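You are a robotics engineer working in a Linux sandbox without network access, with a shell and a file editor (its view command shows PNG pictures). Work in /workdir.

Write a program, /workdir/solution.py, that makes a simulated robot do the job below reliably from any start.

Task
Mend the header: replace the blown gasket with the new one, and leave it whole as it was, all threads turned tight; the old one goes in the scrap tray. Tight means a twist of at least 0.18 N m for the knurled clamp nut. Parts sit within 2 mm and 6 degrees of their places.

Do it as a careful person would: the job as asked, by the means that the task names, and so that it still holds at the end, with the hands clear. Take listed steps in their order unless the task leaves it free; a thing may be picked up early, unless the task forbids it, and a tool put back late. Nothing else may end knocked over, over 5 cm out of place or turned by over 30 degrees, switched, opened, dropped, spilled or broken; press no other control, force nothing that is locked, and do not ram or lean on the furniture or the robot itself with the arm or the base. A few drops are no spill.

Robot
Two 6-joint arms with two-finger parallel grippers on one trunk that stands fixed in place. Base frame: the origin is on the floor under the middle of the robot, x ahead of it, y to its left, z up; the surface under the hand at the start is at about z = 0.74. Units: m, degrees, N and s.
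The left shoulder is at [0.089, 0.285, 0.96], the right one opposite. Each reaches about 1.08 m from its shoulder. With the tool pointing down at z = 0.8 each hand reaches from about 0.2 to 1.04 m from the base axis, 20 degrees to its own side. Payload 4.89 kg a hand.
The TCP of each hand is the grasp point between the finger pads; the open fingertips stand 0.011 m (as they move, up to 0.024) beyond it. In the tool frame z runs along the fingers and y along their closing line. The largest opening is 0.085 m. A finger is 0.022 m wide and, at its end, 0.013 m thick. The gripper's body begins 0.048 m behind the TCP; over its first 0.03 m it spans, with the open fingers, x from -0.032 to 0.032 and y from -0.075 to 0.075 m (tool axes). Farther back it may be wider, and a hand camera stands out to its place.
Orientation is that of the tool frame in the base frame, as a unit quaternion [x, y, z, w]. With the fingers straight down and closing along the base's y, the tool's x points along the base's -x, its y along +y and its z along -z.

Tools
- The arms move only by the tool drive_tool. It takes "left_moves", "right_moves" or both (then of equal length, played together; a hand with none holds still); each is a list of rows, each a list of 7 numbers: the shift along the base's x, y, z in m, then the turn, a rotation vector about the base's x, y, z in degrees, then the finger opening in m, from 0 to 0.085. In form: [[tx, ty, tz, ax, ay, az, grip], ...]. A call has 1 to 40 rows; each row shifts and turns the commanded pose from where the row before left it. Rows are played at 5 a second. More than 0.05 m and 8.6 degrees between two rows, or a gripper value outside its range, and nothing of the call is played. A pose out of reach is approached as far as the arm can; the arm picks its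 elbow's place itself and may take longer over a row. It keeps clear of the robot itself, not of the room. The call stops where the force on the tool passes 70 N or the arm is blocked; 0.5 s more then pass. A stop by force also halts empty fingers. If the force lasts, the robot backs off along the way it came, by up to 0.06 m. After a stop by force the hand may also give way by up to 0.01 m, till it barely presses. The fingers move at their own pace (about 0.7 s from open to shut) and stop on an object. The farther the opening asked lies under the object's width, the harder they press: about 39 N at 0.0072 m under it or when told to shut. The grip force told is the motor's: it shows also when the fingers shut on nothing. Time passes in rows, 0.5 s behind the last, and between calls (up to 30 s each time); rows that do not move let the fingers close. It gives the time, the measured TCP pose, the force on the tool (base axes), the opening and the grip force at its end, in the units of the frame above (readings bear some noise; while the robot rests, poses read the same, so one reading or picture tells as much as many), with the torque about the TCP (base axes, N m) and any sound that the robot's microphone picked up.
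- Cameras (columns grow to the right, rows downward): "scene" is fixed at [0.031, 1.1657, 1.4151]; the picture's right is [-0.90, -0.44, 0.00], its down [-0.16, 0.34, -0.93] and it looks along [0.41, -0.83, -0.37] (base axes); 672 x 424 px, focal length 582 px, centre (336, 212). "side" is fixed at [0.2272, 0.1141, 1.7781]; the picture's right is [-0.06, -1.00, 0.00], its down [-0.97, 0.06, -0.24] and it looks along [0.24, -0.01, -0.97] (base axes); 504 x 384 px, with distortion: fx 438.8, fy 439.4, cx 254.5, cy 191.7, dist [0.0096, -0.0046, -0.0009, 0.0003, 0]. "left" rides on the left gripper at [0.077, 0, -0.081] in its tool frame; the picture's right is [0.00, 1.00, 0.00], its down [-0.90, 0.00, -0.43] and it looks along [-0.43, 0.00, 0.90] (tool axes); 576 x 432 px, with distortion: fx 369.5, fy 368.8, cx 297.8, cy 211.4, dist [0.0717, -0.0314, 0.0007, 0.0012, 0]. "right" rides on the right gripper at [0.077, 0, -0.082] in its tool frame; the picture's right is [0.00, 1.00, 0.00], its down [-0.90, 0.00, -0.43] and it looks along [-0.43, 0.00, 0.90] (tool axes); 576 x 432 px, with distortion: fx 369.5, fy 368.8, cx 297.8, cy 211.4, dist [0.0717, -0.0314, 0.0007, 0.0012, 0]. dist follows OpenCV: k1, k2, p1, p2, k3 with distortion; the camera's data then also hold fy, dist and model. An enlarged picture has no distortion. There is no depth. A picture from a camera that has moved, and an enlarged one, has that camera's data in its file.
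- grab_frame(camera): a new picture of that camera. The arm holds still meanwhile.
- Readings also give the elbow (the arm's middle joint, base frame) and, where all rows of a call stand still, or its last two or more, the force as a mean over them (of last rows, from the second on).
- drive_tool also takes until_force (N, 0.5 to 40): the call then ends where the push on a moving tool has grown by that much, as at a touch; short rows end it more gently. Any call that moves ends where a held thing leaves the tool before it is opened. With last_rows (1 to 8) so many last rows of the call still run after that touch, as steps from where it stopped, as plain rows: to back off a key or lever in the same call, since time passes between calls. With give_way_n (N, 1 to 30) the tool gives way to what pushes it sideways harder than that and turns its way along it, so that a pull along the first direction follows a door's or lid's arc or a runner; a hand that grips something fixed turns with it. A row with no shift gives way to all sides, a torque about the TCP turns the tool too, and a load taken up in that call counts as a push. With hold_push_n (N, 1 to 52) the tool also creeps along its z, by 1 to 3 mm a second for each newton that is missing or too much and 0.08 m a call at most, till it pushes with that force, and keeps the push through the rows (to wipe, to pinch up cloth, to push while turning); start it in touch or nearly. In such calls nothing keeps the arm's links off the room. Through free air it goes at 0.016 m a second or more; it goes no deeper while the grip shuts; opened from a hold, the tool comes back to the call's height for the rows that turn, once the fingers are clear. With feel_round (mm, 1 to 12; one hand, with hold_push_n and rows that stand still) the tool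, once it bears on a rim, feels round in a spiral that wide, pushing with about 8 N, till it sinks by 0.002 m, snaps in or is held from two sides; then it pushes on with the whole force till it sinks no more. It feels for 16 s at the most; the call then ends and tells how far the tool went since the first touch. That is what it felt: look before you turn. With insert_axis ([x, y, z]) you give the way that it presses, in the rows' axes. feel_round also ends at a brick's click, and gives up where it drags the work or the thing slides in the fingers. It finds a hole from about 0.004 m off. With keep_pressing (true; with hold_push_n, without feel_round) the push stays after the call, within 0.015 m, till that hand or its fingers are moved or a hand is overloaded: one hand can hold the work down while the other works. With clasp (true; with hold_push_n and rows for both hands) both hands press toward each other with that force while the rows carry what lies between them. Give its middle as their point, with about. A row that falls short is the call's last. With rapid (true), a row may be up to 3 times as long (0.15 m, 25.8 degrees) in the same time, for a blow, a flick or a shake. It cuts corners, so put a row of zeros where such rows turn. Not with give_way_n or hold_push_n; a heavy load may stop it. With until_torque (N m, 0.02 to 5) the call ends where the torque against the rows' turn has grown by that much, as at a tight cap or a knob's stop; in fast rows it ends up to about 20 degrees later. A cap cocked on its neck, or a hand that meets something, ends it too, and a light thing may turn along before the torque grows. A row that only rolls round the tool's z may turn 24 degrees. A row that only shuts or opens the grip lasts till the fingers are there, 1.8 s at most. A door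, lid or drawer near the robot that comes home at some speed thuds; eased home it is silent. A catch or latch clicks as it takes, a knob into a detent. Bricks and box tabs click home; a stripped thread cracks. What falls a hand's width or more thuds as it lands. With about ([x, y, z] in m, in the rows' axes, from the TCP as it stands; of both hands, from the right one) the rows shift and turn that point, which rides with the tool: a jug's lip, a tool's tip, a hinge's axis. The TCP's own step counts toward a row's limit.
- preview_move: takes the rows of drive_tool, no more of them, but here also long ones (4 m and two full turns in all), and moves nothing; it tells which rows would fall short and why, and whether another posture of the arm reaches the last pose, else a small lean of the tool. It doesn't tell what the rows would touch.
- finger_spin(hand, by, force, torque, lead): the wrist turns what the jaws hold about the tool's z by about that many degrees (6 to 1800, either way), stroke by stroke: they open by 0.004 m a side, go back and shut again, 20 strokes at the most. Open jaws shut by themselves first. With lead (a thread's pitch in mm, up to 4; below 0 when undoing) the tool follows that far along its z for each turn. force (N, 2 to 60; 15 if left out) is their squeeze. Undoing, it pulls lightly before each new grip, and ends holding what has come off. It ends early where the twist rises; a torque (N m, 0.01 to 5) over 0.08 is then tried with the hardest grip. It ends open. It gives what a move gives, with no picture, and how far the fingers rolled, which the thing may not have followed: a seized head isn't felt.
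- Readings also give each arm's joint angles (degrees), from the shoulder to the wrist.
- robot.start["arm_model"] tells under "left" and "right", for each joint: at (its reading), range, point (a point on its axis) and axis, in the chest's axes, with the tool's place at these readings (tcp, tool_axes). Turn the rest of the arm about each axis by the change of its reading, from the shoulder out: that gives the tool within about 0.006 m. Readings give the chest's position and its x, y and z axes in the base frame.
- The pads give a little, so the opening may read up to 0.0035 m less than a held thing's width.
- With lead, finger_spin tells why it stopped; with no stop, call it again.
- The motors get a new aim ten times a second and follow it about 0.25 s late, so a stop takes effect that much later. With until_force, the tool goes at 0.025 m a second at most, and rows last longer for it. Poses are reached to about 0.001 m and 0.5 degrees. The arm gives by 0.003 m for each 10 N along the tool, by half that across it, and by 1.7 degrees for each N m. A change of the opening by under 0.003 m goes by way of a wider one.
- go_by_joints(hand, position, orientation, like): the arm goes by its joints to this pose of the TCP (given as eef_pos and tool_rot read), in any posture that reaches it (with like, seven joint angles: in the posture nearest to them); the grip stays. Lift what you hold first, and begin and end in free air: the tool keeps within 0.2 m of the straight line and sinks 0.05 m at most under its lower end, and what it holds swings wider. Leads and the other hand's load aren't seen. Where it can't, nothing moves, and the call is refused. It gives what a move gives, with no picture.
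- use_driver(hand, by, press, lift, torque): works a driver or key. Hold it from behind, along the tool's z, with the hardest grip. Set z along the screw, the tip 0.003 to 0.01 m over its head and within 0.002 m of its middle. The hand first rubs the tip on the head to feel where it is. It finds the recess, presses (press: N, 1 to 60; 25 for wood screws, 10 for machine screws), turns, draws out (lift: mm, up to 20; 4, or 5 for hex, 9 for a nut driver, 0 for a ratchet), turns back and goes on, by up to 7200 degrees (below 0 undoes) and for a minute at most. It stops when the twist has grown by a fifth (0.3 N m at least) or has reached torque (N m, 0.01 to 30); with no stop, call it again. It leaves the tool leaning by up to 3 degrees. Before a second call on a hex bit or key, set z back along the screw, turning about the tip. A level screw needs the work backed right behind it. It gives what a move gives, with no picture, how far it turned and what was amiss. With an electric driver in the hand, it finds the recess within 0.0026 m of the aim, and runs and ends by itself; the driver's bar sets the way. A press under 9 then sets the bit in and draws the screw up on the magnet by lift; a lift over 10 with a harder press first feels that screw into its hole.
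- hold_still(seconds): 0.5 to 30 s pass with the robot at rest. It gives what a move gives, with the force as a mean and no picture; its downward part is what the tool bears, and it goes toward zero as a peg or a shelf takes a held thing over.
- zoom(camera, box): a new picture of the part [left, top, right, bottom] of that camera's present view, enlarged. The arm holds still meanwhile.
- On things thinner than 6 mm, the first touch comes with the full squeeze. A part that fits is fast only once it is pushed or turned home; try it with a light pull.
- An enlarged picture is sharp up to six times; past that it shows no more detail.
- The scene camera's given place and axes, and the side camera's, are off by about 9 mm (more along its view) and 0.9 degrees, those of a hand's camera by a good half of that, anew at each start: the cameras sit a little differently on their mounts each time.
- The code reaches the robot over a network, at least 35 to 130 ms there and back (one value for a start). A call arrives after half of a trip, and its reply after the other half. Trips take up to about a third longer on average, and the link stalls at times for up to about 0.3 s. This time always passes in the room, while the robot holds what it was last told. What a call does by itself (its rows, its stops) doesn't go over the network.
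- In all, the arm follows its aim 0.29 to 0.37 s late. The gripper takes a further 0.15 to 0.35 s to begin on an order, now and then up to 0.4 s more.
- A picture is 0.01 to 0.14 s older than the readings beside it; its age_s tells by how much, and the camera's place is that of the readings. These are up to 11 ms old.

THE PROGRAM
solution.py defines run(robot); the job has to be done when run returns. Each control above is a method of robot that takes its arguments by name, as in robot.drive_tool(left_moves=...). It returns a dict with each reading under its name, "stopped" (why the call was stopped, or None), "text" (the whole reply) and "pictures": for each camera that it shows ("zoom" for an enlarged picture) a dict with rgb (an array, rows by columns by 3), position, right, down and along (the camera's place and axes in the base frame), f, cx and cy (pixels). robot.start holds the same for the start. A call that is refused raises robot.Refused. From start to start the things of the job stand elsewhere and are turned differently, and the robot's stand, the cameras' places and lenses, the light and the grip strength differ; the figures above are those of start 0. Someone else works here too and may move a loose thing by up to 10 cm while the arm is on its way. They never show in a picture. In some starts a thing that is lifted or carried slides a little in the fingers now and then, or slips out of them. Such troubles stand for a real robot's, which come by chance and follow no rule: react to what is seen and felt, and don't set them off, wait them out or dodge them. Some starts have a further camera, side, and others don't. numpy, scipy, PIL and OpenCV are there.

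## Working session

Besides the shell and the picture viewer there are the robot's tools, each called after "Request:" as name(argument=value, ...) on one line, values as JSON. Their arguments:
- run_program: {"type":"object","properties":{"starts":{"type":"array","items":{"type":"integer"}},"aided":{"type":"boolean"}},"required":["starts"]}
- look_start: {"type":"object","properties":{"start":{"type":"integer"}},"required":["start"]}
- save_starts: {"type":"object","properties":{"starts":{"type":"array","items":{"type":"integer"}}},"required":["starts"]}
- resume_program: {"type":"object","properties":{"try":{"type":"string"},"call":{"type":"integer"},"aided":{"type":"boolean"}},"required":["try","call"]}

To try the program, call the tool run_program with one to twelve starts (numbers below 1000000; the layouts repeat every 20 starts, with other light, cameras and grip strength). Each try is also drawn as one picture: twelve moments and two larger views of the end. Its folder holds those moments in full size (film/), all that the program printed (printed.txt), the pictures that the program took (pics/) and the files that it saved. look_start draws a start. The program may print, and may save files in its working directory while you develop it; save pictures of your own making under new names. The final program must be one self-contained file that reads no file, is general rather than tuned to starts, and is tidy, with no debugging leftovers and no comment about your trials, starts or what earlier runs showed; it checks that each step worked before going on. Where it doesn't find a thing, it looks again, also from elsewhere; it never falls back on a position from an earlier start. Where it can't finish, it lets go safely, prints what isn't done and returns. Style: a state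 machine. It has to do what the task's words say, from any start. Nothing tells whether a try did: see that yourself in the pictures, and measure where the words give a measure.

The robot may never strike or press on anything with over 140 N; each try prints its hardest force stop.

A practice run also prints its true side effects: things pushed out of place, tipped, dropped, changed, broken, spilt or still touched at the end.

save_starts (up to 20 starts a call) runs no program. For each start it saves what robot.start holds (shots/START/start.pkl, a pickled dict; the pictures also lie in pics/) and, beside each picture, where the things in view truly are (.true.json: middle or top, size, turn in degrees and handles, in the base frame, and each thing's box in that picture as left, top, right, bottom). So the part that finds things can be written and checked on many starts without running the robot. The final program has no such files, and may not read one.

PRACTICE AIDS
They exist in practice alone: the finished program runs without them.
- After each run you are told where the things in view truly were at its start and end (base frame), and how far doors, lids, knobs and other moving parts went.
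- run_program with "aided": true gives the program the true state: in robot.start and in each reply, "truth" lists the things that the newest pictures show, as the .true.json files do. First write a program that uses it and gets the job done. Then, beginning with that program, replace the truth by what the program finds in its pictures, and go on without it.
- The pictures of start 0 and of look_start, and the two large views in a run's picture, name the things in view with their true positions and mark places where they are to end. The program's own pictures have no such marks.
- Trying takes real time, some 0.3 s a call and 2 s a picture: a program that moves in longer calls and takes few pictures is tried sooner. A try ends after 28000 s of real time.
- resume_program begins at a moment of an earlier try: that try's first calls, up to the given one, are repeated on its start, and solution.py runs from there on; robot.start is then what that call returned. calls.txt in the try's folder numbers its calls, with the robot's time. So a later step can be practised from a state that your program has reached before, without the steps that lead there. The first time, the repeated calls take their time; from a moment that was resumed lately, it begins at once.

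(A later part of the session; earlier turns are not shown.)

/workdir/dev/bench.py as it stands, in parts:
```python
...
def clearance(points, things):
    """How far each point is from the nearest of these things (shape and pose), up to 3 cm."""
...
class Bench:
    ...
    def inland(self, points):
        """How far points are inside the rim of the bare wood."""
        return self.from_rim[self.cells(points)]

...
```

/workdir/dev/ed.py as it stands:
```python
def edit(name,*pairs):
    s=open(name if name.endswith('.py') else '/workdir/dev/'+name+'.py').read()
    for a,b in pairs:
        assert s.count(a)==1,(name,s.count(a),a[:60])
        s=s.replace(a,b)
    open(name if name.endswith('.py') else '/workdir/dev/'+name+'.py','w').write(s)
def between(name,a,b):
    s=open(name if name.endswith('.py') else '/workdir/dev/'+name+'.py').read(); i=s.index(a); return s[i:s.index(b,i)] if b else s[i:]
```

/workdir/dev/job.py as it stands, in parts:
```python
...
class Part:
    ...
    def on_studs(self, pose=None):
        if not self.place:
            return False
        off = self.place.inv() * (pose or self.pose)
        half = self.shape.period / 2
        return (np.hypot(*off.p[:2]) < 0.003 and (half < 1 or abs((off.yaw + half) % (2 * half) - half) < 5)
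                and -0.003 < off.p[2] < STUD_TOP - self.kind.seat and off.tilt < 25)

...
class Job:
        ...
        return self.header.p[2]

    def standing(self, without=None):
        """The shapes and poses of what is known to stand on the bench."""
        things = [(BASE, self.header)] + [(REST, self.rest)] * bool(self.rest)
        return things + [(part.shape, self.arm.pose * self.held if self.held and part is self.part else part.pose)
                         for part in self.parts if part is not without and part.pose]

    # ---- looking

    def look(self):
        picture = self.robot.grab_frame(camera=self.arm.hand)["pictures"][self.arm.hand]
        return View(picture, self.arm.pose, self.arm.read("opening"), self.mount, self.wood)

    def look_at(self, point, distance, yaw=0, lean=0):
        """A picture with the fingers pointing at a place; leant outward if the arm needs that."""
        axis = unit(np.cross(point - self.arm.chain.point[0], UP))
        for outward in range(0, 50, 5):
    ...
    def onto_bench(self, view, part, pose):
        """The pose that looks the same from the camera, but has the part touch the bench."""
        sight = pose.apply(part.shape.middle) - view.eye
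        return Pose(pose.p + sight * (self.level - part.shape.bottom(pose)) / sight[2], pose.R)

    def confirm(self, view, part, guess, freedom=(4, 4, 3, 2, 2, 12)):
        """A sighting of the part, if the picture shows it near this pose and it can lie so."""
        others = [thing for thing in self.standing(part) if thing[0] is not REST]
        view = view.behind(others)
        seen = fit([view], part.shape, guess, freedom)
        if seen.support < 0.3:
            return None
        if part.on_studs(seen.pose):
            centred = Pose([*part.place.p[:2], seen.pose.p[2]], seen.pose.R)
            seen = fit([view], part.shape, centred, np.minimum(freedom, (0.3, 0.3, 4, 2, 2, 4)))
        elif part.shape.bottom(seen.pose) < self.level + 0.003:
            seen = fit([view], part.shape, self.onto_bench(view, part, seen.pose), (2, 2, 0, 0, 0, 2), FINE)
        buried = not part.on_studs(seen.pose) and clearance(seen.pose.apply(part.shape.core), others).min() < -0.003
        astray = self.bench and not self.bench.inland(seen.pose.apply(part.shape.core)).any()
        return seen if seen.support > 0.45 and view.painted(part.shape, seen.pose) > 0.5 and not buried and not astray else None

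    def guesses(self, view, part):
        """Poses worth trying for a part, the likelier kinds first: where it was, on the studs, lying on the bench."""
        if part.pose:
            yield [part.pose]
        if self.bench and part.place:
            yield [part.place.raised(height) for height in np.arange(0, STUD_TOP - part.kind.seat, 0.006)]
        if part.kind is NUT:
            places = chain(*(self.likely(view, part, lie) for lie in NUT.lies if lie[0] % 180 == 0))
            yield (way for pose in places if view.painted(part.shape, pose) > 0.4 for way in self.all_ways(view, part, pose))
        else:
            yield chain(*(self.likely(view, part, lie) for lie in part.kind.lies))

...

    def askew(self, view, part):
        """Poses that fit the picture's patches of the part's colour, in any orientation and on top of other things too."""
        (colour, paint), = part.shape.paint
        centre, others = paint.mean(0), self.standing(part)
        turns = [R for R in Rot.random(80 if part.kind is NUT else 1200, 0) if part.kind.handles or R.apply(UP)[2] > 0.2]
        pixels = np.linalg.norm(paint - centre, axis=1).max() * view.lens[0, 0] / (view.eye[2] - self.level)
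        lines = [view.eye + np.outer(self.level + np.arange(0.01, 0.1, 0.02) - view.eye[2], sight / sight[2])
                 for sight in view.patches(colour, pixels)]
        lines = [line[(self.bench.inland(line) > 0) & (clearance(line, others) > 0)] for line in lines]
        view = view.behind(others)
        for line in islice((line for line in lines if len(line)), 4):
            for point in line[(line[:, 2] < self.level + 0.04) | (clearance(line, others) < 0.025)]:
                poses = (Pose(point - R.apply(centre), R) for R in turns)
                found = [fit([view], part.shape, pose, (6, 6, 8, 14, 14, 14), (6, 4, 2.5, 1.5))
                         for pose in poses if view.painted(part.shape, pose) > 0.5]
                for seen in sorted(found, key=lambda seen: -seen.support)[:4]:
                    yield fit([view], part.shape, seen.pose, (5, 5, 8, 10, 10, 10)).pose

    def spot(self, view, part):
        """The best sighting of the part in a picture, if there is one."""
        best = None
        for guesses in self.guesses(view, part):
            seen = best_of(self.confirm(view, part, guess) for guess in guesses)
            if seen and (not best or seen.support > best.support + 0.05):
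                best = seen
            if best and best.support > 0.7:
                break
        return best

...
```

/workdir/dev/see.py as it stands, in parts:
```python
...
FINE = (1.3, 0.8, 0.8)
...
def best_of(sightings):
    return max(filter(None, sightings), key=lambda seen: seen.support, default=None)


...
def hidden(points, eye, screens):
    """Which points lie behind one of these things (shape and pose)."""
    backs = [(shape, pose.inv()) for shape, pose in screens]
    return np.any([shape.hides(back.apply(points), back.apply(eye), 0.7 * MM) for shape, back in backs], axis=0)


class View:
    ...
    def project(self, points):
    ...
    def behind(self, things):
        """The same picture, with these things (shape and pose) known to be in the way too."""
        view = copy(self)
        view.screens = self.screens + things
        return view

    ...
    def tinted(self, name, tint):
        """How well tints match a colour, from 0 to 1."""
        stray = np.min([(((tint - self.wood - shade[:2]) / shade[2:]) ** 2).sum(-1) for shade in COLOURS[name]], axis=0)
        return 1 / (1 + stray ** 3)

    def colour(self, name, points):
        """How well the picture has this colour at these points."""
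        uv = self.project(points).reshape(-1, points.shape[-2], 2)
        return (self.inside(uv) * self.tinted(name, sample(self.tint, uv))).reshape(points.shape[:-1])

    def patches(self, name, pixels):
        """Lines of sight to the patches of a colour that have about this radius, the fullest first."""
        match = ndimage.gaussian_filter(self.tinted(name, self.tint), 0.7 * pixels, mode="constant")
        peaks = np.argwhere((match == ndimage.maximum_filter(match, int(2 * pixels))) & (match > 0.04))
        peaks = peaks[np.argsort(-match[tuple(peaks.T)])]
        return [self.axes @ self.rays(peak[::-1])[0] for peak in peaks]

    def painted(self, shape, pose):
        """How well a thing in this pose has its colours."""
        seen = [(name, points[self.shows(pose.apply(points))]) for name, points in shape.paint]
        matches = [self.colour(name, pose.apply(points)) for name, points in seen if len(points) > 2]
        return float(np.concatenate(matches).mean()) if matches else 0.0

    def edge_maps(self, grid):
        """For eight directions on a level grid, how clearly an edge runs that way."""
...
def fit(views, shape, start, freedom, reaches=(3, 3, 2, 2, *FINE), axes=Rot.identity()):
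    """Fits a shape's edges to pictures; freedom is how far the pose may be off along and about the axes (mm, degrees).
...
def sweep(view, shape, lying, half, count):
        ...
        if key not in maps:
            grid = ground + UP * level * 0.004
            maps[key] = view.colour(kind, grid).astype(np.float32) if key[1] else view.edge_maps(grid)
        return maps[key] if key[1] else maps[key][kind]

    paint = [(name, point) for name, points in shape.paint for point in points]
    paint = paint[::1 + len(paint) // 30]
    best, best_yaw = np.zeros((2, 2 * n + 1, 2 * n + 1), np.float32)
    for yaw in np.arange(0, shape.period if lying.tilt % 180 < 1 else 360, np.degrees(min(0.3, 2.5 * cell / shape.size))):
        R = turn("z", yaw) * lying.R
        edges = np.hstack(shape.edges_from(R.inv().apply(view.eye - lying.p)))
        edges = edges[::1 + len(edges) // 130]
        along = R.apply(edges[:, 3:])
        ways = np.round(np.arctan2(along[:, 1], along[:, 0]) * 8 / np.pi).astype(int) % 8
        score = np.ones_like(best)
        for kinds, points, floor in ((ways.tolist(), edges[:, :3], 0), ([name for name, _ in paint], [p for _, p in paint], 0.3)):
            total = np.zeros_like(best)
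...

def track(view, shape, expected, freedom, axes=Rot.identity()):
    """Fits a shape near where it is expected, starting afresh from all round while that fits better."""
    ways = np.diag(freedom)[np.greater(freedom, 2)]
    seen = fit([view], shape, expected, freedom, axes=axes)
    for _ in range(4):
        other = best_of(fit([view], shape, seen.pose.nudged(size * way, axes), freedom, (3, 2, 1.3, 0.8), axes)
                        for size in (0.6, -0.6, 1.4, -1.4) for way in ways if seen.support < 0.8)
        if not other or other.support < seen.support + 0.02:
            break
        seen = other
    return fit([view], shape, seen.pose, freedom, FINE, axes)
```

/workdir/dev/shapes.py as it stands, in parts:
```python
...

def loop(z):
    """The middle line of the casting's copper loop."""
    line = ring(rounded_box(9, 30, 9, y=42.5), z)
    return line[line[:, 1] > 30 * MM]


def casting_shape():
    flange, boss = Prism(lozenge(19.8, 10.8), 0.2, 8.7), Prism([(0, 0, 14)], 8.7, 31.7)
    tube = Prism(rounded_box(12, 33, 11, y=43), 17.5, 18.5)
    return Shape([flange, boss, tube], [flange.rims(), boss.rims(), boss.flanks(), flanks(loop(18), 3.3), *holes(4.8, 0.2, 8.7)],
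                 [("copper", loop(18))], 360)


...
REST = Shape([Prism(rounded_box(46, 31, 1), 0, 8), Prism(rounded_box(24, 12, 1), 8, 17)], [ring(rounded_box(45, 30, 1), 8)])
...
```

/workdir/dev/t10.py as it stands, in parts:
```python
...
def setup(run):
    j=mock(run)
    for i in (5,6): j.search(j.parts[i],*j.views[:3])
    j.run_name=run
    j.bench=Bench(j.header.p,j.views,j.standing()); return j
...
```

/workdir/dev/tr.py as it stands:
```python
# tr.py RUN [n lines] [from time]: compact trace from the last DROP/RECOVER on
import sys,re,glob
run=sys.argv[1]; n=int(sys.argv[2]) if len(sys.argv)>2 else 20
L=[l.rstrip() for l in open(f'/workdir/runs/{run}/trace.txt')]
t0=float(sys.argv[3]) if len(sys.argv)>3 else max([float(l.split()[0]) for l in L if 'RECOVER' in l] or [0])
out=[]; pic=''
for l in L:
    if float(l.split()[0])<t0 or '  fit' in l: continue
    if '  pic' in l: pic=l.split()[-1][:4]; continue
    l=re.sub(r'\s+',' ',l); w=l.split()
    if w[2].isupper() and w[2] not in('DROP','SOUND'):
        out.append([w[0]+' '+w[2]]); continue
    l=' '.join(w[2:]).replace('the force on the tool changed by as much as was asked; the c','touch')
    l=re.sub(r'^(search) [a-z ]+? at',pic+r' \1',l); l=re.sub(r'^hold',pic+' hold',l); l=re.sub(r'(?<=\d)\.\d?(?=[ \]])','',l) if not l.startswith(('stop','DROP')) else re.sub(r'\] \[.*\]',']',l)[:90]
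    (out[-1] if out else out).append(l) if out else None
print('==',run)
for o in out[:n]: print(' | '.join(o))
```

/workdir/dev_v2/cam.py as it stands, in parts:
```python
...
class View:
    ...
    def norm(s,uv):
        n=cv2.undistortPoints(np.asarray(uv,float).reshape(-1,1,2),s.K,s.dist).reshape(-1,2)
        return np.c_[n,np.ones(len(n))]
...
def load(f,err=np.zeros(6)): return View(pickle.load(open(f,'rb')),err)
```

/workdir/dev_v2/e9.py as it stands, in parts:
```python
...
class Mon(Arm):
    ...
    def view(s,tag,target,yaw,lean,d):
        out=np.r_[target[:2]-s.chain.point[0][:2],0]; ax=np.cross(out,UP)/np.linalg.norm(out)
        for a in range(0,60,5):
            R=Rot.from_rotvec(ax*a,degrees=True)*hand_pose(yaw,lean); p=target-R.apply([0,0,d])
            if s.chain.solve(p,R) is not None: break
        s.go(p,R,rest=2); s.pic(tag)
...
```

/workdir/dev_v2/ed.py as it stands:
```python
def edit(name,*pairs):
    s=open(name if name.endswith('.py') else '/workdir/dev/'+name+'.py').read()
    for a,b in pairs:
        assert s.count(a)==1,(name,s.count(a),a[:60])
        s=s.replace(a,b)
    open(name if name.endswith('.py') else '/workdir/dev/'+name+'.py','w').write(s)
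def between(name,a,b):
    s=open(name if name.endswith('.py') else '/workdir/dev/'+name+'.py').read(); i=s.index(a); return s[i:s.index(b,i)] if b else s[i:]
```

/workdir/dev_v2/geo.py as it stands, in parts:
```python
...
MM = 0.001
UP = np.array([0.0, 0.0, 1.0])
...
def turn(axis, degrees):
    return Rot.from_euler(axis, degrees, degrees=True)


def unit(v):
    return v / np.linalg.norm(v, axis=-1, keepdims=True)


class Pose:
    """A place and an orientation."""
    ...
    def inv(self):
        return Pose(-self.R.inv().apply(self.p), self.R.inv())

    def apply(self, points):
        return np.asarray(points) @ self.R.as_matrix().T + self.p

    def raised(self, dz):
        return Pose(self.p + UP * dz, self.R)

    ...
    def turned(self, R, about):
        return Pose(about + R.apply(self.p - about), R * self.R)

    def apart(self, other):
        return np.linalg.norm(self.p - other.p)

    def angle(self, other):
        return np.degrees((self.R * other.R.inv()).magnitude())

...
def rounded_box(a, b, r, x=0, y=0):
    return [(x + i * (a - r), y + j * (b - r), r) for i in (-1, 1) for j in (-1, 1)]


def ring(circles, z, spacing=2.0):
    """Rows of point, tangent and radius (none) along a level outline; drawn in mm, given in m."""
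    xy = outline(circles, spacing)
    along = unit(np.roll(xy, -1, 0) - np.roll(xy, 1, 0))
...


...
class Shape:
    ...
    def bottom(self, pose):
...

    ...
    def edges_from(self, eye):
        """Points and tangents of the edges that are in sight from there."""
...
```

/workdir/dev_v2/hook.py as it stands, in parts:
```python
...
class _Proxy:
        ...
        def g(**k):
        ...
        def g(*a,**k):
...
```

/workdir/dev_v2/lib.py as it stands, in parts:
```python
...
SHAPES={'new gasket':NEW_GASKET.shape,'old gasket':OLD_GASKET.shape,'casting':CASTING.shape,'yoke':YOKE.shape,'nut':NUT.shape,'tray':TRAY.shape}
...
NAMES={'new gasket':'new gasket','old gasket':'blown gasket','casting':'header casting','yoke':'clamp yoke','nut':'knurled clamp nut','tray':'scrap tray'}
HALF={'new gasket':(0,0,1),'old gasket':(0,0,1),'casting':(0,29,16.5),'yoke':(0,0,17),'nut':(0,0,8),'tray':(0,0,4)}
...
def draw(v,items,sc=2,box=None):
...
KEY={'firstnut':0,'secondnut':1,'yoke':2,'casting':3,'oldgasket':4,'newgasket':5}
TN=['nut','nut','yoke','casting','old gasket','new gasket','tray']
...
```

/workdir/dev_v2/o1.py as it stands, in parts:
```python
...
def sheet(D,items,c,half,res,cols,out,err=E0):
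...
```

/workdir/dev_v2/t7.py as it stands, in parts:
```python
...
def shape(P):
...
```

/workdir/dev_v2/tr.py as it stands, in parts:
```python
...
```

View /workdir/pics/m.png

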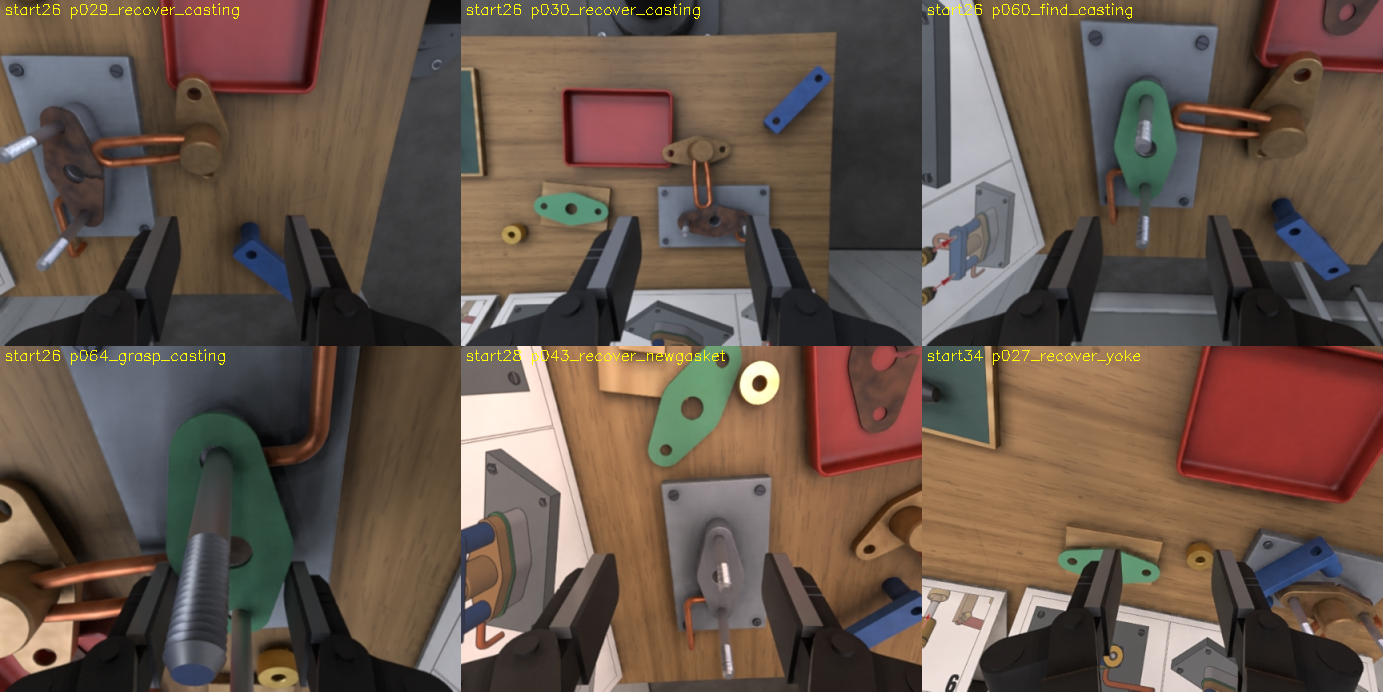

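```bash
cd /workdir/dev; python3 - <<'E'
from ed import *
edit('see',
('''def track(view,''','''def tumble(view, shape, point, count):
    """The likeliest poses, in any orientation, of a thing whose paint has its middle near this point."""
    (colour, paint), = shape.paint
    cell, n, distance = 1.5 * MM, 7, np.linalg.norm(view.eye - point)
    facing, pad = Pose(point, Rot.align_vectors(view.eye - point, UP)[0]), int(2 * shape.size / cell) + n
    steps = np.arange(-pad - n, pad + n + 1) * cell
    grid = facing.apply(np.stack(np.meshgrid(steps, steps, [0], indexing="ij"), -1)[:, :, 0])
    maps = np.float32([*view.edge_maps(grid), view.colour(colour, grid)])
    windows = np.lib.stride_tricks.sliding_window_view(maps, (2 * n + 1, 2 * n + 1), axis=(1, 2))
    spins = np.arange(0, 2 * np.pi, min(0.3, 3 * cell / shape.size))[:, None]

    def response(kinds, points):
        xy = (points[:, 0] + 1j * points[:, 1]) / (1 - points[:, 2] / distance) * np.exp(1j * spins) / cell + pad * (1 + 1j)
        return windows[kinds, np.round(xy.real).astype(int), np.round(xy.imag).astype(int)].mean(1)

    found = []
    for pitch in range(-80, 81, 16):
        for roll in np.linspace(0, 360, int(23 * np.cos(np.radians(pitch))), endpoint=False):
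            side = Pose(R=turn("xy", (roll, pitch))) * Pose(-paint.mean(0))
            points, along = shape.edges_from(side.inv().apply(UP * distance))
            some, along = slice(None, None, 1 + len(points) // 90), side.R.apply(along)
            ways = np.round((np.arctan2(along[some, 1], along[some, 0]) + spins) * 8 / np.pi).astype(int) % 8
            score = response(ways, side.apply(points[some])) * response(8, side.apply(paint[::2])) * len(points) ** 0.3
            k, i, j = np.unravel_index(score.argmax(), score.shape)
            found.append((score.max(), facing * Pose([(i - n) * cell, (j - n) * cell, 0], turn("z", np.degrees(spins[k, 0]))) * side))
            if shape.period == 1 and pitch:
                break
    return sorted(found, key=lambda pair: -pair[0])[:count]


def track(view,'''))
edit('job',
(between('job','    def askew(self','    def spot('),
'''    def askew(self, view, part):
        """Poses that fit the picture's patches of the part's colour, in any orientation and on top of other things too."""
        (colour, paint), = part.shape.paint
        others, found = self.standing(part), []
        pixels = np.linalg.norm(paint - paint.mean(0), axis=1).max() * view.lens[0, 0] / (view.eye[2] - self.level)
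        lines = [view.eye + np.outer(self.level + np.arange(0.012, 0.1, 0.02) - view.eye[2], sight / sight[2])
                 for sight in view.patches(colour, pixels)]
        lines = [line[(self.bench.inland(line) > 0) & ~hidden(line, view.eye, others)] for line in lines]
        for line in islice((line for line in lines if len(line)), 4):
            for point in line[(line[:, 2] < self.level + 0.04) | (clearance(line, others) < 0.025)]:
                found += tumble(view, part.shape, point, 12)
        for _, pose in sorted(found, key=lambda pair: -pair[0])[:30]:
            yield fit([view], part.shape, pose, (5, 5, 10, 10, 10, 10), (4, 3, 3, 2, 2, 1.3)).pose

'''))
edit('see',('''            if shape.period == 1 and pitch:
                break
''',''),
('''    for pitch in range(-80, 81, 16):
''','''    for pitch in range(-80, 81, 16) if shape.period > 1 else [0]:
'''))
E
(ASKEW=1 timeout 500 python3 t10.py 023_start26:29,30,41,60,64,65 024_start28:43,44 024_start34:27,28 > /tmp/a.txt 2>&1; cp ../pics/m.png ../pics/m1.png) & sleep 20; ASKEW=1 timeout 500 python3 t10.py 023_start18:13 024_start27:18,19 024_start31:14,15 024_start35:14,15 023_start28:28 024_start26:41,36 024_start33:30 2>&1 | tail -20; wait; cat /tmp/a.txt
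```

```text
start18/p013_recover_firstnut sup 0.97 paint 0.92 err [ 0.2  0.2 -0.8] tilt 1/0 4.3s
start27/p018_recover_secondnut NONE tilt 0 3.4s
start27/p019_recover_secondnut sup 0.87 paint 1.00 err [ 0.5  0.3 -0.4] tilt 7/0 4.2s
start31/p014_recover_firstnut sup 0.95 paint 1.00 err [ 0.1 -0.5  1.4] tilt 1/0 4.7s
start31/p015_find_firstnut sup 0.94 paint 0.96 err [ 0.5 -0.5 -0.4] tilt 2/0 4.0s
start35/p014_laydown_firstnut NONE tilt 1 4.1s
start35/p015_find_firstnut sup 0.58 paint 0.82 err [-136.2   41.1  -61.9] tilt 12/0 3.7s
start28/p028_find_secondnut sup 0.73 paint 0.99 err [0.2 1.8 0.2] tilt 100/90 3.9s
start26/p041_find_casting sup 0.56 paint 0.91 err [ 5.7 -6.6  8.2] tilt 131/105 15.3s
start26/p036_find_casting sup 0.71 paint 0.95 err [ 0.4  0.5 -1.2] tilt 179/180 17.2s
start33/p030_find_yoke sup 0.85 paint 0.95 err [ 0.5 -1.4  5.5] tilt 65/83 7.8s
start26/p029_recover_casting NONE tilt 17 14.2s
start26/p030_recover_casting sup 0.48 paint 0.58 err [ 7.8 -4.5 26.1] tilt 97/17 17.3s
start26/p041_find_oldgasket sup 0.47 paint 0.51 err [-114.4   23.9  -19.5] tilt 153/11 6.0s
start26/p060_find_casting sup 0.51 paint 0.71 err [87.3 36.6 18.9] tilt 103/18 17.6s
Traceback (most recent call last):
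  File "/workdir/dev/t10.py", line 26, in <module>
    f=glob.glob(f'/workdir/runs/{run}/p{int(n):03d}_*.pkl')[0]; test(j,f,KEY[f[:-4].split('_')[-1]],show)
                                                                ~~~~^^^^^^^^^^^^^^^^^^^^^^^^^^^^^^^^^^^^^
  File "/workdir/dev/t10.py", line 17, in test
    p.pose=p.place; t0=time.time(); p.pose=p.place.raised(0.3); s=best_of(j.confirm(v,p,g) for g in j.askew(v,p)) if os.environ.get('ASKEW') else j.spot(v,p); t=raw[0]
                                                                  ~~~~~~~^^^^^^^^^^^^^^^^^^^^^^^^^^^^^^^^^^^^^^^^
  File "<string>", line 304, in best_of
  File "/workdir/dev/t10.py", line 17, in <genexpr>
    p.pose=p.place; t0=time.time(); p.pose=p.place.raised(0.3); s=best_of(j.confirm(v,p,g) for g in j.askew(v,p)) if os.environ.get('ASKEW') else j.spot(v,p); t=raw[0]
                                                                                                    ~~~~~~~^^^^^
  File "<string>", line 975, in askew
  File "<string>", line 543, in tumble
  File "<string>", line 534, in response
IndexError: index 224 is out of bounds for axis 1 with size 223
```

```bash
cd /workdir/dev; cat > t15.py <<'E'
from t10 import *
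ims=[]
for spec in sys.argv[1:]:
    run,ns=spec.split(':')
    for n in ns.split(','):
        f=glob.glob(f'/workdir/runs/{run}/p{int(n):03d}_*.pkl')[0]; i=KEY[f[:-4].split('_')[-1]]; v=load(f); sh=SHAPES[TN[i]]
        (c,paint),=sh.paint; px=np.linalg.norm(paint-paint.mean(0),axis=1).max()*v.lens[0,0]/(v.eye[2]-.74)
        m=v.tinted(c,v.tint)[...,None]; im=(v.rgb*(1-m)+m*np.array([255,0,255])).astype(np.uint8)
        for k,s in enumerate(v.patches(c,px)[:8]):
            u=v.project((v.eye+s*0.2)[None])[0].astype(int); cv2.circle(im,tuple(u.tolist()),int(px),(0,255,255),1); cv2.putText(im,str(k),tuple(u.tolist()),0,0.6,(255,255,0),2)
        cv2.putText(im,v.name,(4,14),0,0.5,(255,255,0),1); ims.append(cv2.resize(im,None,fx=.8,fy=.8,interpolation=cv2.INTER_AREA))
sheet(ims,3)
E
python3 t15.py 023_start26:29,30,41,60 024_start26:41 024_start35:14,15,16 024_start27:18
```

```text
(no output)
```

View /workdir/pics/m.png

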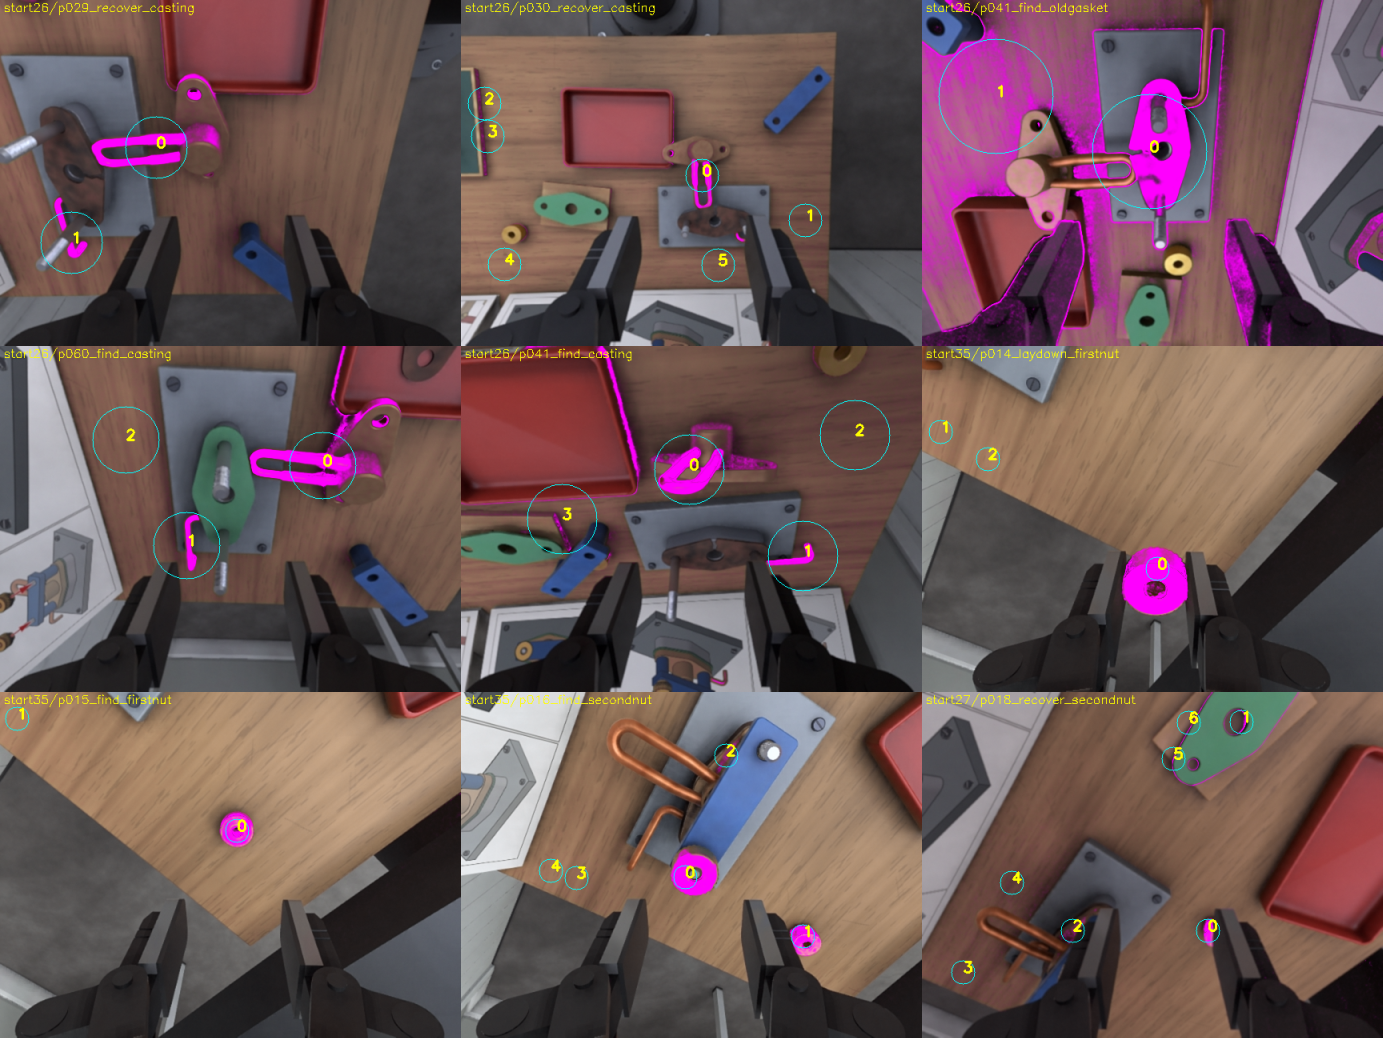

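```bash
cd /workdir/dev; python3 - <<'E'
from ed import *
edit('see',
('''        match = ndimage.gaussian_filter(self.tinted(name, self.tint), 0.7 * pixels, mode="constant")
        peaks = np.argwhere((match == ndimage.maximum_filter(match, int(2 * pixels))) & (match > 0.04))''',
'''        match = ndimage.gaussian_filter(self.tinted(name, self.tint) ** 4, 0.7 * pixels, mode="constant")
        peaks = np.argwhere((match == ndimage.maximum_filter(match, int(2 * pixels))) & (match > 0.2 * match.max()))'''),
("cell, n, distance = 1.5 * MM, 7, np.linalg.norm(view.eye - point)","cell, n, distance = max(MM, shape.size / 35), 8, np.linalg.norm(view.eye - point)"),
('''        return windows[kinds, np.round(xy.real).astype(int), np.round(xy.imag).astype(int)].mean(1)''',
'''        i, j = np.clip(np.round([xy.real, xy.imag]), 0, 2 * pad).astype(int)
        return windows[kinds, i, j].mean(1)'''),
("int(2 * shape.size / cell) + n\n    steps","int(1.5 * shape.size / cell)\n    steps"),
("min(0.3, 3 * cell / shape.size)","2.5 * cell / shape.size"))
edit('shapes',
('''def loop(z):
    """The middle line of the casting's copper loop."""
    line = ring(rounded_box(9, 30, 9, y=42.5), z)
    return line[line[:, 1] > 30 * MM]''','''def loop(z, beyond=30):
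    """The middle line of the casting's copper loop."""
    line = ring(rounded_box(9, 30, 9, y=42.5), z)
    return line[line[:, 1] > beyond * MM]'''),
('[("copper", loop(18))], 360)','[("copper", loop(18, 16))], 360)'))
edit('job',('''            yield fit([view], part.shape, pose, (5, 5, 10''','''            if pose.tilt > 90 and not part.kind.handles:
                pose = pose.turned(Rot.from_rotvec(pose.R.apply([np.pi, 0, 0])), pose.apply(part.shape.middle))
            yield fit([view], part.shape, pose, (5, 5, 10'''))
E
python3 tr.py 024_start35 4; (ASKEW=1 timeout 500 python3 t10.py 023_start26:29,30,41,60,64,65 024_start28:43,44 024_start34:27,28 > /tmp/a.txt 2>&1; cp ../pics/m.png ../pics/m1.png) & sleep 20; ASKEW=1 timeout 500 python3 t10.py 023_start18:13 024_start27:19,20,21 024_start31:14,15 024_start35:18,19,20 023_start28:28 024_start26:41,36 024_start33:30 2>&1 | tail -20; wait; cat /tmp/a.txt
```

```text
== 024_start35
249 RECOVER | p020 search [ 347 -422 752 ] yaw -129 tilt 89 err [ -87 -504 -71 ] -0 tilt 0
264 FIND | p021 search [ 350 -643 745] yaw -72 tilt 50 err [ -84 -730 -71] -0 tilt 0
279 FIND
start18/p013_recover_firstnut sup 0.97 paint 0.93 err [ 0.2  0.1 -0.5] tilt 0/0 1.4s
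start27/p019_recover_secondnut sup 0.86 paint 1.00 err [ 0.6 -0.1 -0.4] tilt 9/0 1.6s
start27/p020_find_secondnut sup 0.89 paint 0.93 err [ 0.7 -0.9  0.6] tilt 0/0 3.3s
start27/p021_find_secondnut sup 0.77 paint 0.16 err [ 32.   29.7 -34.9] tilt 111/0 3.5s
start31/p014_recover_firstnut sup 0.94 paint 1.00 err [-0.  -0.4  1.4] tilt 1/0 4.3s
start31/p015_find_firstnut sup 0.94 paint 0.96 err [ 0.4 -0.5 -0.3] tilt 2/0 5.3s
start35/p018_recover_secondnut sup 0.52 paint 0.84 err [-125.    46.1  -55.1] tilt 4/0 1.7s
start35/p019_recover_secondnut sup 0.81 paint 0.98 err [-1.  -0.7  9.3] tilt 21/0 4.0s
start35/p020_recover_secondnut sup 0.89 paint 0.88 err [-1.6 -5.   6.3] tilt 3/0 1.6s
start28/p028_find_secondnut sup 0.72 paint 0.99 err [0.2 1.8 0.2] tilt 100/90 3.3s
start26/p041_find_casting sup 0.57 paint 0.97 err [ 7.1 -7.5  6.4] tilt 131/105 10.7s
start26/p036_find_casting sup 0.71 paint 0.96 err [ 0.3  0.5 -1. ] tilt 180/180 11.1s
start33/p030_find_yoke sup 0.85 paint 0.95 err [ 0.4 -1.3  5.8] tilt 65/83 7.8s
start26/p029_recover_casting NONE tilt 17 6.3s
start26/p030_recover_casting sup 0.73 paint 0.82 err [ 0.7  0.3 -1.6] tilt 17/17 6.1s
start26/p041_find_oldgasket NONE tilt 11 2.1s
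start26/p060_find_casting sup 0.61 paint 0.83 err [88.  39.5 14.1] tilt 104/18 11.9s
<string>:535: RuntimeWarning: Mean of empty slice.
numpy/_core/_methods.py:136: RuntimeWarning: invalid value encountered in divide
  ret = um.true_divide(
start26/p064_grasp_casting NONE tilt 20 16.7s
start26/p065_find_casting sup 0.71 paint 0.83 err [-0.5 -0.3 -1.2] tilt 21/20 16.3s
start28/p043_recover_newgasket sup 0.98 paint 1.00 err [-0.4 -0.7 -2.2] tilt 12/15 8.7s
start28/p044_find_newgasket sup 0.97 paint 1.00 err [-1.4 -1.   3. ] tilt 17/15 8.2s
start34/p027_recover_yoke sup 0.56 paint 1.00 err [-29.1 -26.4  17.5] tilt 40/83 5.6s
start34/p028_find_yoke sup 0.82 paint 1.00 err [ 0.3 -0.8 -0.1] tilt 84/83 6.4s
```

```bash
cd /workdir/dev; cat > t16.py <<'E'
from t10 import *
ims=[]
for spec in sys.argv[1:]:
    run,ns=spec.split(':'); j=setup(run)
    for n in ns.split(','):
        f=glob.glob(f'/workdir/runs/{run}/p{int(n):03d}_*.pkl')[0]; i=KEY[f[:-4].split('_')[-1]]; v=load(f); p=j.parts[i]
        for k,(q,nm) in enumerate(zip(j.parts,TN)):
            if k<i and k<4: q.pose=q.place.raised(1)
        t=[t for t in v.truth if t['name']==NAMES[TN[i]]][0]; print(v.name,t['centre'],t['tilt'],t['yaw'])
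        G=list(j.askew(v,p)); S=[fit([v],p.shape,g,(3,3,3,3,3,3)) for g in G]
        for k in sorted(range(len(G)),key=lambda k:-S[k].support)[:5]:
            c=j.confirm(v,p,G[k]); print('  ',k,'%.2f'%S[k].support,'paint %.2f'%v.painted(p.shape,G[k]),np.round((G[k].apply(np.array(HALF[TN[i]])*MM)-t['centre'])*1e3),'tilt %.0f'%G[k].tilt,c and round(c.support,2))
        ims.append(draw(v,[(p.shape,best_of(S).pose)] if S else [],1.1))
sheet(ims,2)
E
python3 t16.py 023_start26:29,41,60 024_start26:41
```

```text
start26/p029_recover_casting [0.516, 0.158, 0.771] 17 -87.0
   1 0.52 paint 0.88 [ 24.  19. -32.] tilt 72 None
   0 0.49 paint 0.98 [ 15.  18. -29.] tilt 71 None
   4 0.47 paint 0.98 [  7.  12. -20.] tilt 71 None
   3 0.44 paint 0.89 [ 30.  18. -27.] tilt 72 None
   7 0.41 paint 0.96 [ 35.  17. -22.] tilt 72 None
start26/p041_find_oldgasket [0.577, 0.176, 0.775] 11 -90.0
   9 0.75 paint 0.93 [ 1. -0. -1.] tilt 11 0.69
   4 0.75 paint 0.93 [ 1. -0. -1.] tilt 10 0.7
   7 0.74 paint 0.93 [ 1. -0. -1.] tilt 13 0.7
   1 0.74 paint 0.93 [ 1. -0. -1.] tilt 10 0.71
   8 0.74 paint 0.93 [1. 0. 0.] tilt 13 0.69
start26/p060_find_casting [0.516, 0.156, 0.766] 18 -91.0
   25 0.58 paint 0.81 [ 95.  62. -17.] tilt 104 0.47
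   27 0.58 paint 0.84 [90. 46.  4.] tilt 104 0.58
   28 0.56 paint 0.90 [ 94.  72. -12.] tilt 104 None
   19 0.55 paint 0.99 [ 95.  74. -13.] tilt 104 0.47
   20 0.54 paint 0.95 [-0. -0. -1.] tilt 17 0.55
start26/p041_find_casting [0.471, 0.173, 0.784] 105 -91.0
   7 0.58 paint 0.94 [ 6. -7.  6.] tilt 130 0.57
   3 0.57 paint 0.54 [ 28.  -5. -12.] tilt 130 0.56
   10 0.55 paint 0.94 [ 54. -13. -44.] tilt 130 None
   1 0.54 paint 0.96 [ 35. -14. -20.] tilt 130 0.51
   6 0.53 paint 0.96 [ 53. -21. -43.] tilt 131 None
```

View /workdir/pics/m.png

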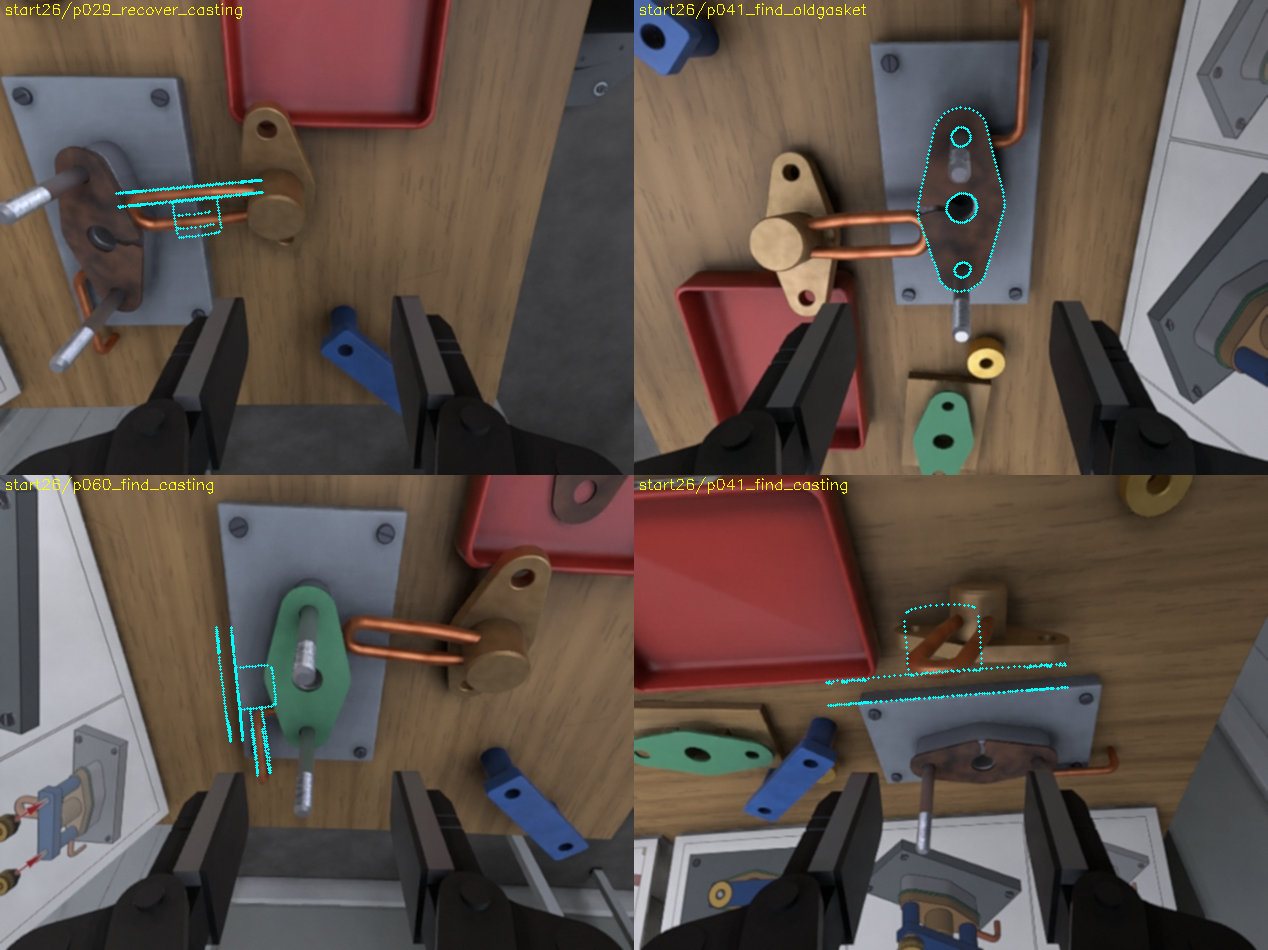

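```bash
cd /workdir/dev; python3 - <<'E'
from ed import *
edit('see',
('''            score = response(ways, side.apply(points[some])) * response(8, side.apply(paint[::2])) * len(points) ** 0.3
''','''            covered = len(np.unique(np.round(side.apply(paint)[:, :2] / 0.004), axis=0))
            score = response(ways, side.apply(points[some])) * response(8, side.apply(paint)) * np.sqrt(covered)
'''))
edit('job',
(between('job','    def askew(self','    def spot('),
'''    def askew(self, view, part):
        """Poses that fit the picture's patches of the part's colour, in any orientation and on top of other things too."""
        (colour, paint), = part.shape.paint
        others, found = self.standing(part), []
        pixels = np.linalg.norm(paint - paint.mean(0), axis=1).max() * view.lens[0, 0] / (view.eye[2] - self.level)
        lines = [view.eye + np.outer(self.level + np.arange(0.012, 0.1, 0.02) - view.eye[2], sight / sight[2])
                 for sight in view.patches(colour, pixels)]
        lines = [line[(self.bench.inland(line) > 0) & ~hidden(line, view.eye, others)] for line in lines]
        for line in islice((line for line in lines if len(line)), 3):
            for point in line[(line[:, 2] < self.level + 0.04) | (clearance(line, others) < 0.025)]:
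                found += tumble(view, part.shape, point, 8)
        poses = []
        for _, pose in sorted(found, key=lambda pair: -pair[0])[:24]:
            if pose.tilt > 90 and not part.kind.handles:
                pose = pose.turned(Rot.from_rotvec(pose.R.apply([np.pi, 0, 0])), pose.apply(part.shape.middle))
            pose, support = fit([view], part.shape, pose, (5, 5, 10, 10, 10, 10), (4, 3, 3, 2, 2, 1.3))
            if support > 0.45 and not any(pose.apart(other) < 0.004 and pose.angle(other) < 8 for other in poses):
                poses.append(pose)
        return poses

    def triangulate(self, views, part, poses):
        """The best sighting in two pictures, starting from poses that fit the first one."""
        views, found = [view.behind(self.fixed(part)) for view in views], []
        for pose in poses:
            sight = unit(pose.p - views[0].eye)
            found += [fit(views, part.shape, Pose(pose.p + sight * way, pose.R), (5, 5, 5, 8, 8, 8), (4, 3, 2))
                      for way in (-0.012, 0, 0.012)]
        found = [fit(views, part.shape, seen.pose, (4, 4, 4, 8, 8, 8)) for seen in sorted(found, key=lambda seen: -seen.support)[:6]]
        return best_of(seen for seen in found if all(self.credible(view, part, seen) for view in views))

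'''),
(between('job','    def confirm(self','    def guesses('),
'''    def credible(self, view, part, seen):
        """Whether a sighting is clear, has the part's colour, and is of a place where the part can be."""
        core = seen.pose.apply(part.shape.core)
        buried = not part.on_studs(seen.pose) and clearance(core, self.fixed(part)).min() < -0.003
        astray = self.bench and not self.bench.inland(core).any()
        return seen.support > 0.45 and view.painted(part.shape, seen.pose) > 0.5 and not buried and not astray

    def confirm(self, view, part, guess, freedom=(4, 4, 3, 2, 2, 12)):
        """A sighting of the part, if the picture shows it near this pose."""
        view = view.behind(self.fixed(part))
        seen = fit([view], part.shape, guess, freedom)
        if seen.support < 0.3:
            return None
        if part.on_studs(seen.pose):
            centred = Pose([*part.place.p[:2], seen.pose.p[2]], seen.pose.R)
            seen = fit([view], part.shape, centred, np.minimum(freedom, (0.3, 0.3, 4, 2, 2, 4)))
        elif part.shape.bottom(seen.pose) < self.level + 0.003:
            seen = fit([view], part.shape, self.onto_bench(view, part, seen.pose), (2, 2, 0, 0, 0, 2), FINE)
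        return seen if self.credible(view, part, seen) else None

'''),
('''    # ---- looking
''','''    def fixed(self, without):
        """The same but for the gasket's rest, whose place is only guessed."""
        return [thing for thing in self.standing(without) if thing[0] is not REST]

    # ---- looking
'''))
E
cat > t16.py <<'E'
from t10 import *
ims=[]
for spec in sys.argv[1:]:
    run,ns=spec.split(':'); j=setup(run)
    for pair in ns.split(','):
        F=[glob.glob(f'/workdir/runs/{run}/p{int(n):03d}_*.pkl')[0] for n in pair.split('+')]; i=KEY[F[0][:-4].split('_')[-1]]; V=[load(f) for f in F]; v=V[0]; p=j.parts[i]
        for k,(q,nm) in enumerate(zip(j.parts,TN)):
            if k<i and k<4: q.pose=q.place.raised(1)
        T=[t for w in V for t in w.truth if t['name']==NAMES[TN[i]]]; T.sort(key=lambda t:-t['tilt']-(min(abs(t['centre'][2]-z) for z in (.748,.823))>.003)); t=T[0]
        e=lambda g:'%s tilt %.0f/%d'%(np.round((g.apply(np.array(HALF[TN[i]])*MM)-t['centre'])*1e3,1),g.tilt,t['tilt'])
        t0=time.time(); G=j.askew(v,p); t1=time.time(); s=j.triangulate(V,p,G)
        print(v.name,'base %.0f'%(np.linalg.norm(V[0].eye-V[1].eye)*1e3),len(G),'first',e(G[0]) if G else '','->',s and '%.2f %s'%(s.support,e(s.pose)),'%.0fs %.0fs'%(t1-t0,time.time()-t1),flush=True)
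        ims.append(draw(v,[(p.shape,s.pose)] if s else [],0.8))
sheet(ims,3)
E
(timeout 550 python3 t16.py 023_start26:29+30,30+29,60+65,65+60 024_start28:43+44 024_start34:27+28,28+27 > /tmp/a.txt 2>&1; cp ../pics/m.png ../pics/m1.png) & sleep 10; timeout 550 python3 t16.py 024_start27:19+20,20+19 024_start31:14+15 024_start35:19+20,20+19  024_start26:41+40,40+41,35+36 024_start33:29+30,30+29 2>&1 | tail -20; wait; cat /tmp/a.txt
```

```text
start27/p019_recover_secondnut base 314 8 first [ 0.5  0.2 -0.5] tilt 7/0 -> 0.84 [-0.1  0.2 -0.4] tilt 1/0 1s 3s
start27/p020_find_secondnut base 314 13 first [-98.9 -34.6 -81.9] tilt 0/0 -> 0.84 [-0.1  0.2 -0.3] tilt 1/0 2s 4s
start31/p014_recover_firstnut base 114 11 first [-0.  -0.6  1.7] tilt 1/0 -> 0.91 [ 0.1 -0.3  0.4] tilt 1/0 1s 3s
start35/p019_recover_secondnut base 200 19 first [-1.6 -0.7  6.7] tilt 8/0 -> None 2s 4s
start35/p020_recover_secondnut base 200 5 first [-1.5 -5.1  6.2] tilt 4/0 -> 0.80 [ 0.4 -0.3 -0.1] tilt 1/0 1s 2s
start26/p041_find_casting base 235 9 first [ 51.   -4.3 -40.9] tilt 130/105 -> None 8s 4s
start26/p040_find_casting base 235 7 first [  0.6   1.6 -31. ] tilt 107/105 -> 0.59 [ 0.   0.1 -1.1] tilt 105/105 4s 3s
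start26/p035_recover_casting base 157 2 first [-0.3  0.5 -0.9] tilt 179/180 -> 0.72 [-0.2  0.5 -0.2] tilt 179/180 7s 2s
start33/p029_find_yoke base 121 13 first [-1.  -0.6  7.7] tilt 107/83 -> 0.76 [ 0.5 -0.5  0.2] tilt 83/83 4s 4s
start33/p030_find_yoke base 121 10 first [ 0.7 -1.  -0.9] tilt 83/83 -> 0.76 [ 0.5 -0.5  0.1] tilt 83/83 4s 4s
start26/p029_recover_casting base 198 1 first [ 15.4  17.8 -29.1] tilt 71/17 -> None 6s 1s
start26/p030_recover_casting base 198 9 first [  2.5  -0.  -18. ] tilt 161/17 -> 0.60 [ 0.5  0.8 -2.2] tilt 17/17 6s 4s
start26/p060_find_casting base 182 8 first [-1.2  0.6  0.2] tilt 18/20 -> 0.59 [-1.1  0.5  0.2] tilt 18/20 11s 4s
start26/p065_find_casting base 182 6 first [-1.  -0.9 -2.3] tilt 21/20 -> 0.53 [-1.  -0.1 -0.9] tilt 19/20 13s 3s
start28/p043_recover_newgasket base 52 7 first [-0.5 -1.  -1.2] tilt 19/15 -> 0.83 [-0.4 -0.2 -2.7] tilt 5/15 3s 2s
start34/p027_recover_yoke base 142 11 first [ -4.2  10.4 -14.5] tilt 52/83 -> None 4s 4s
start34/p028_find_yoke base 142 6 first [ 0.1 -0.9  0.3] tilt 84/83 -> 0.84 [-0.1 -1.1  1.1] tilt 85/83 4s 3s
```

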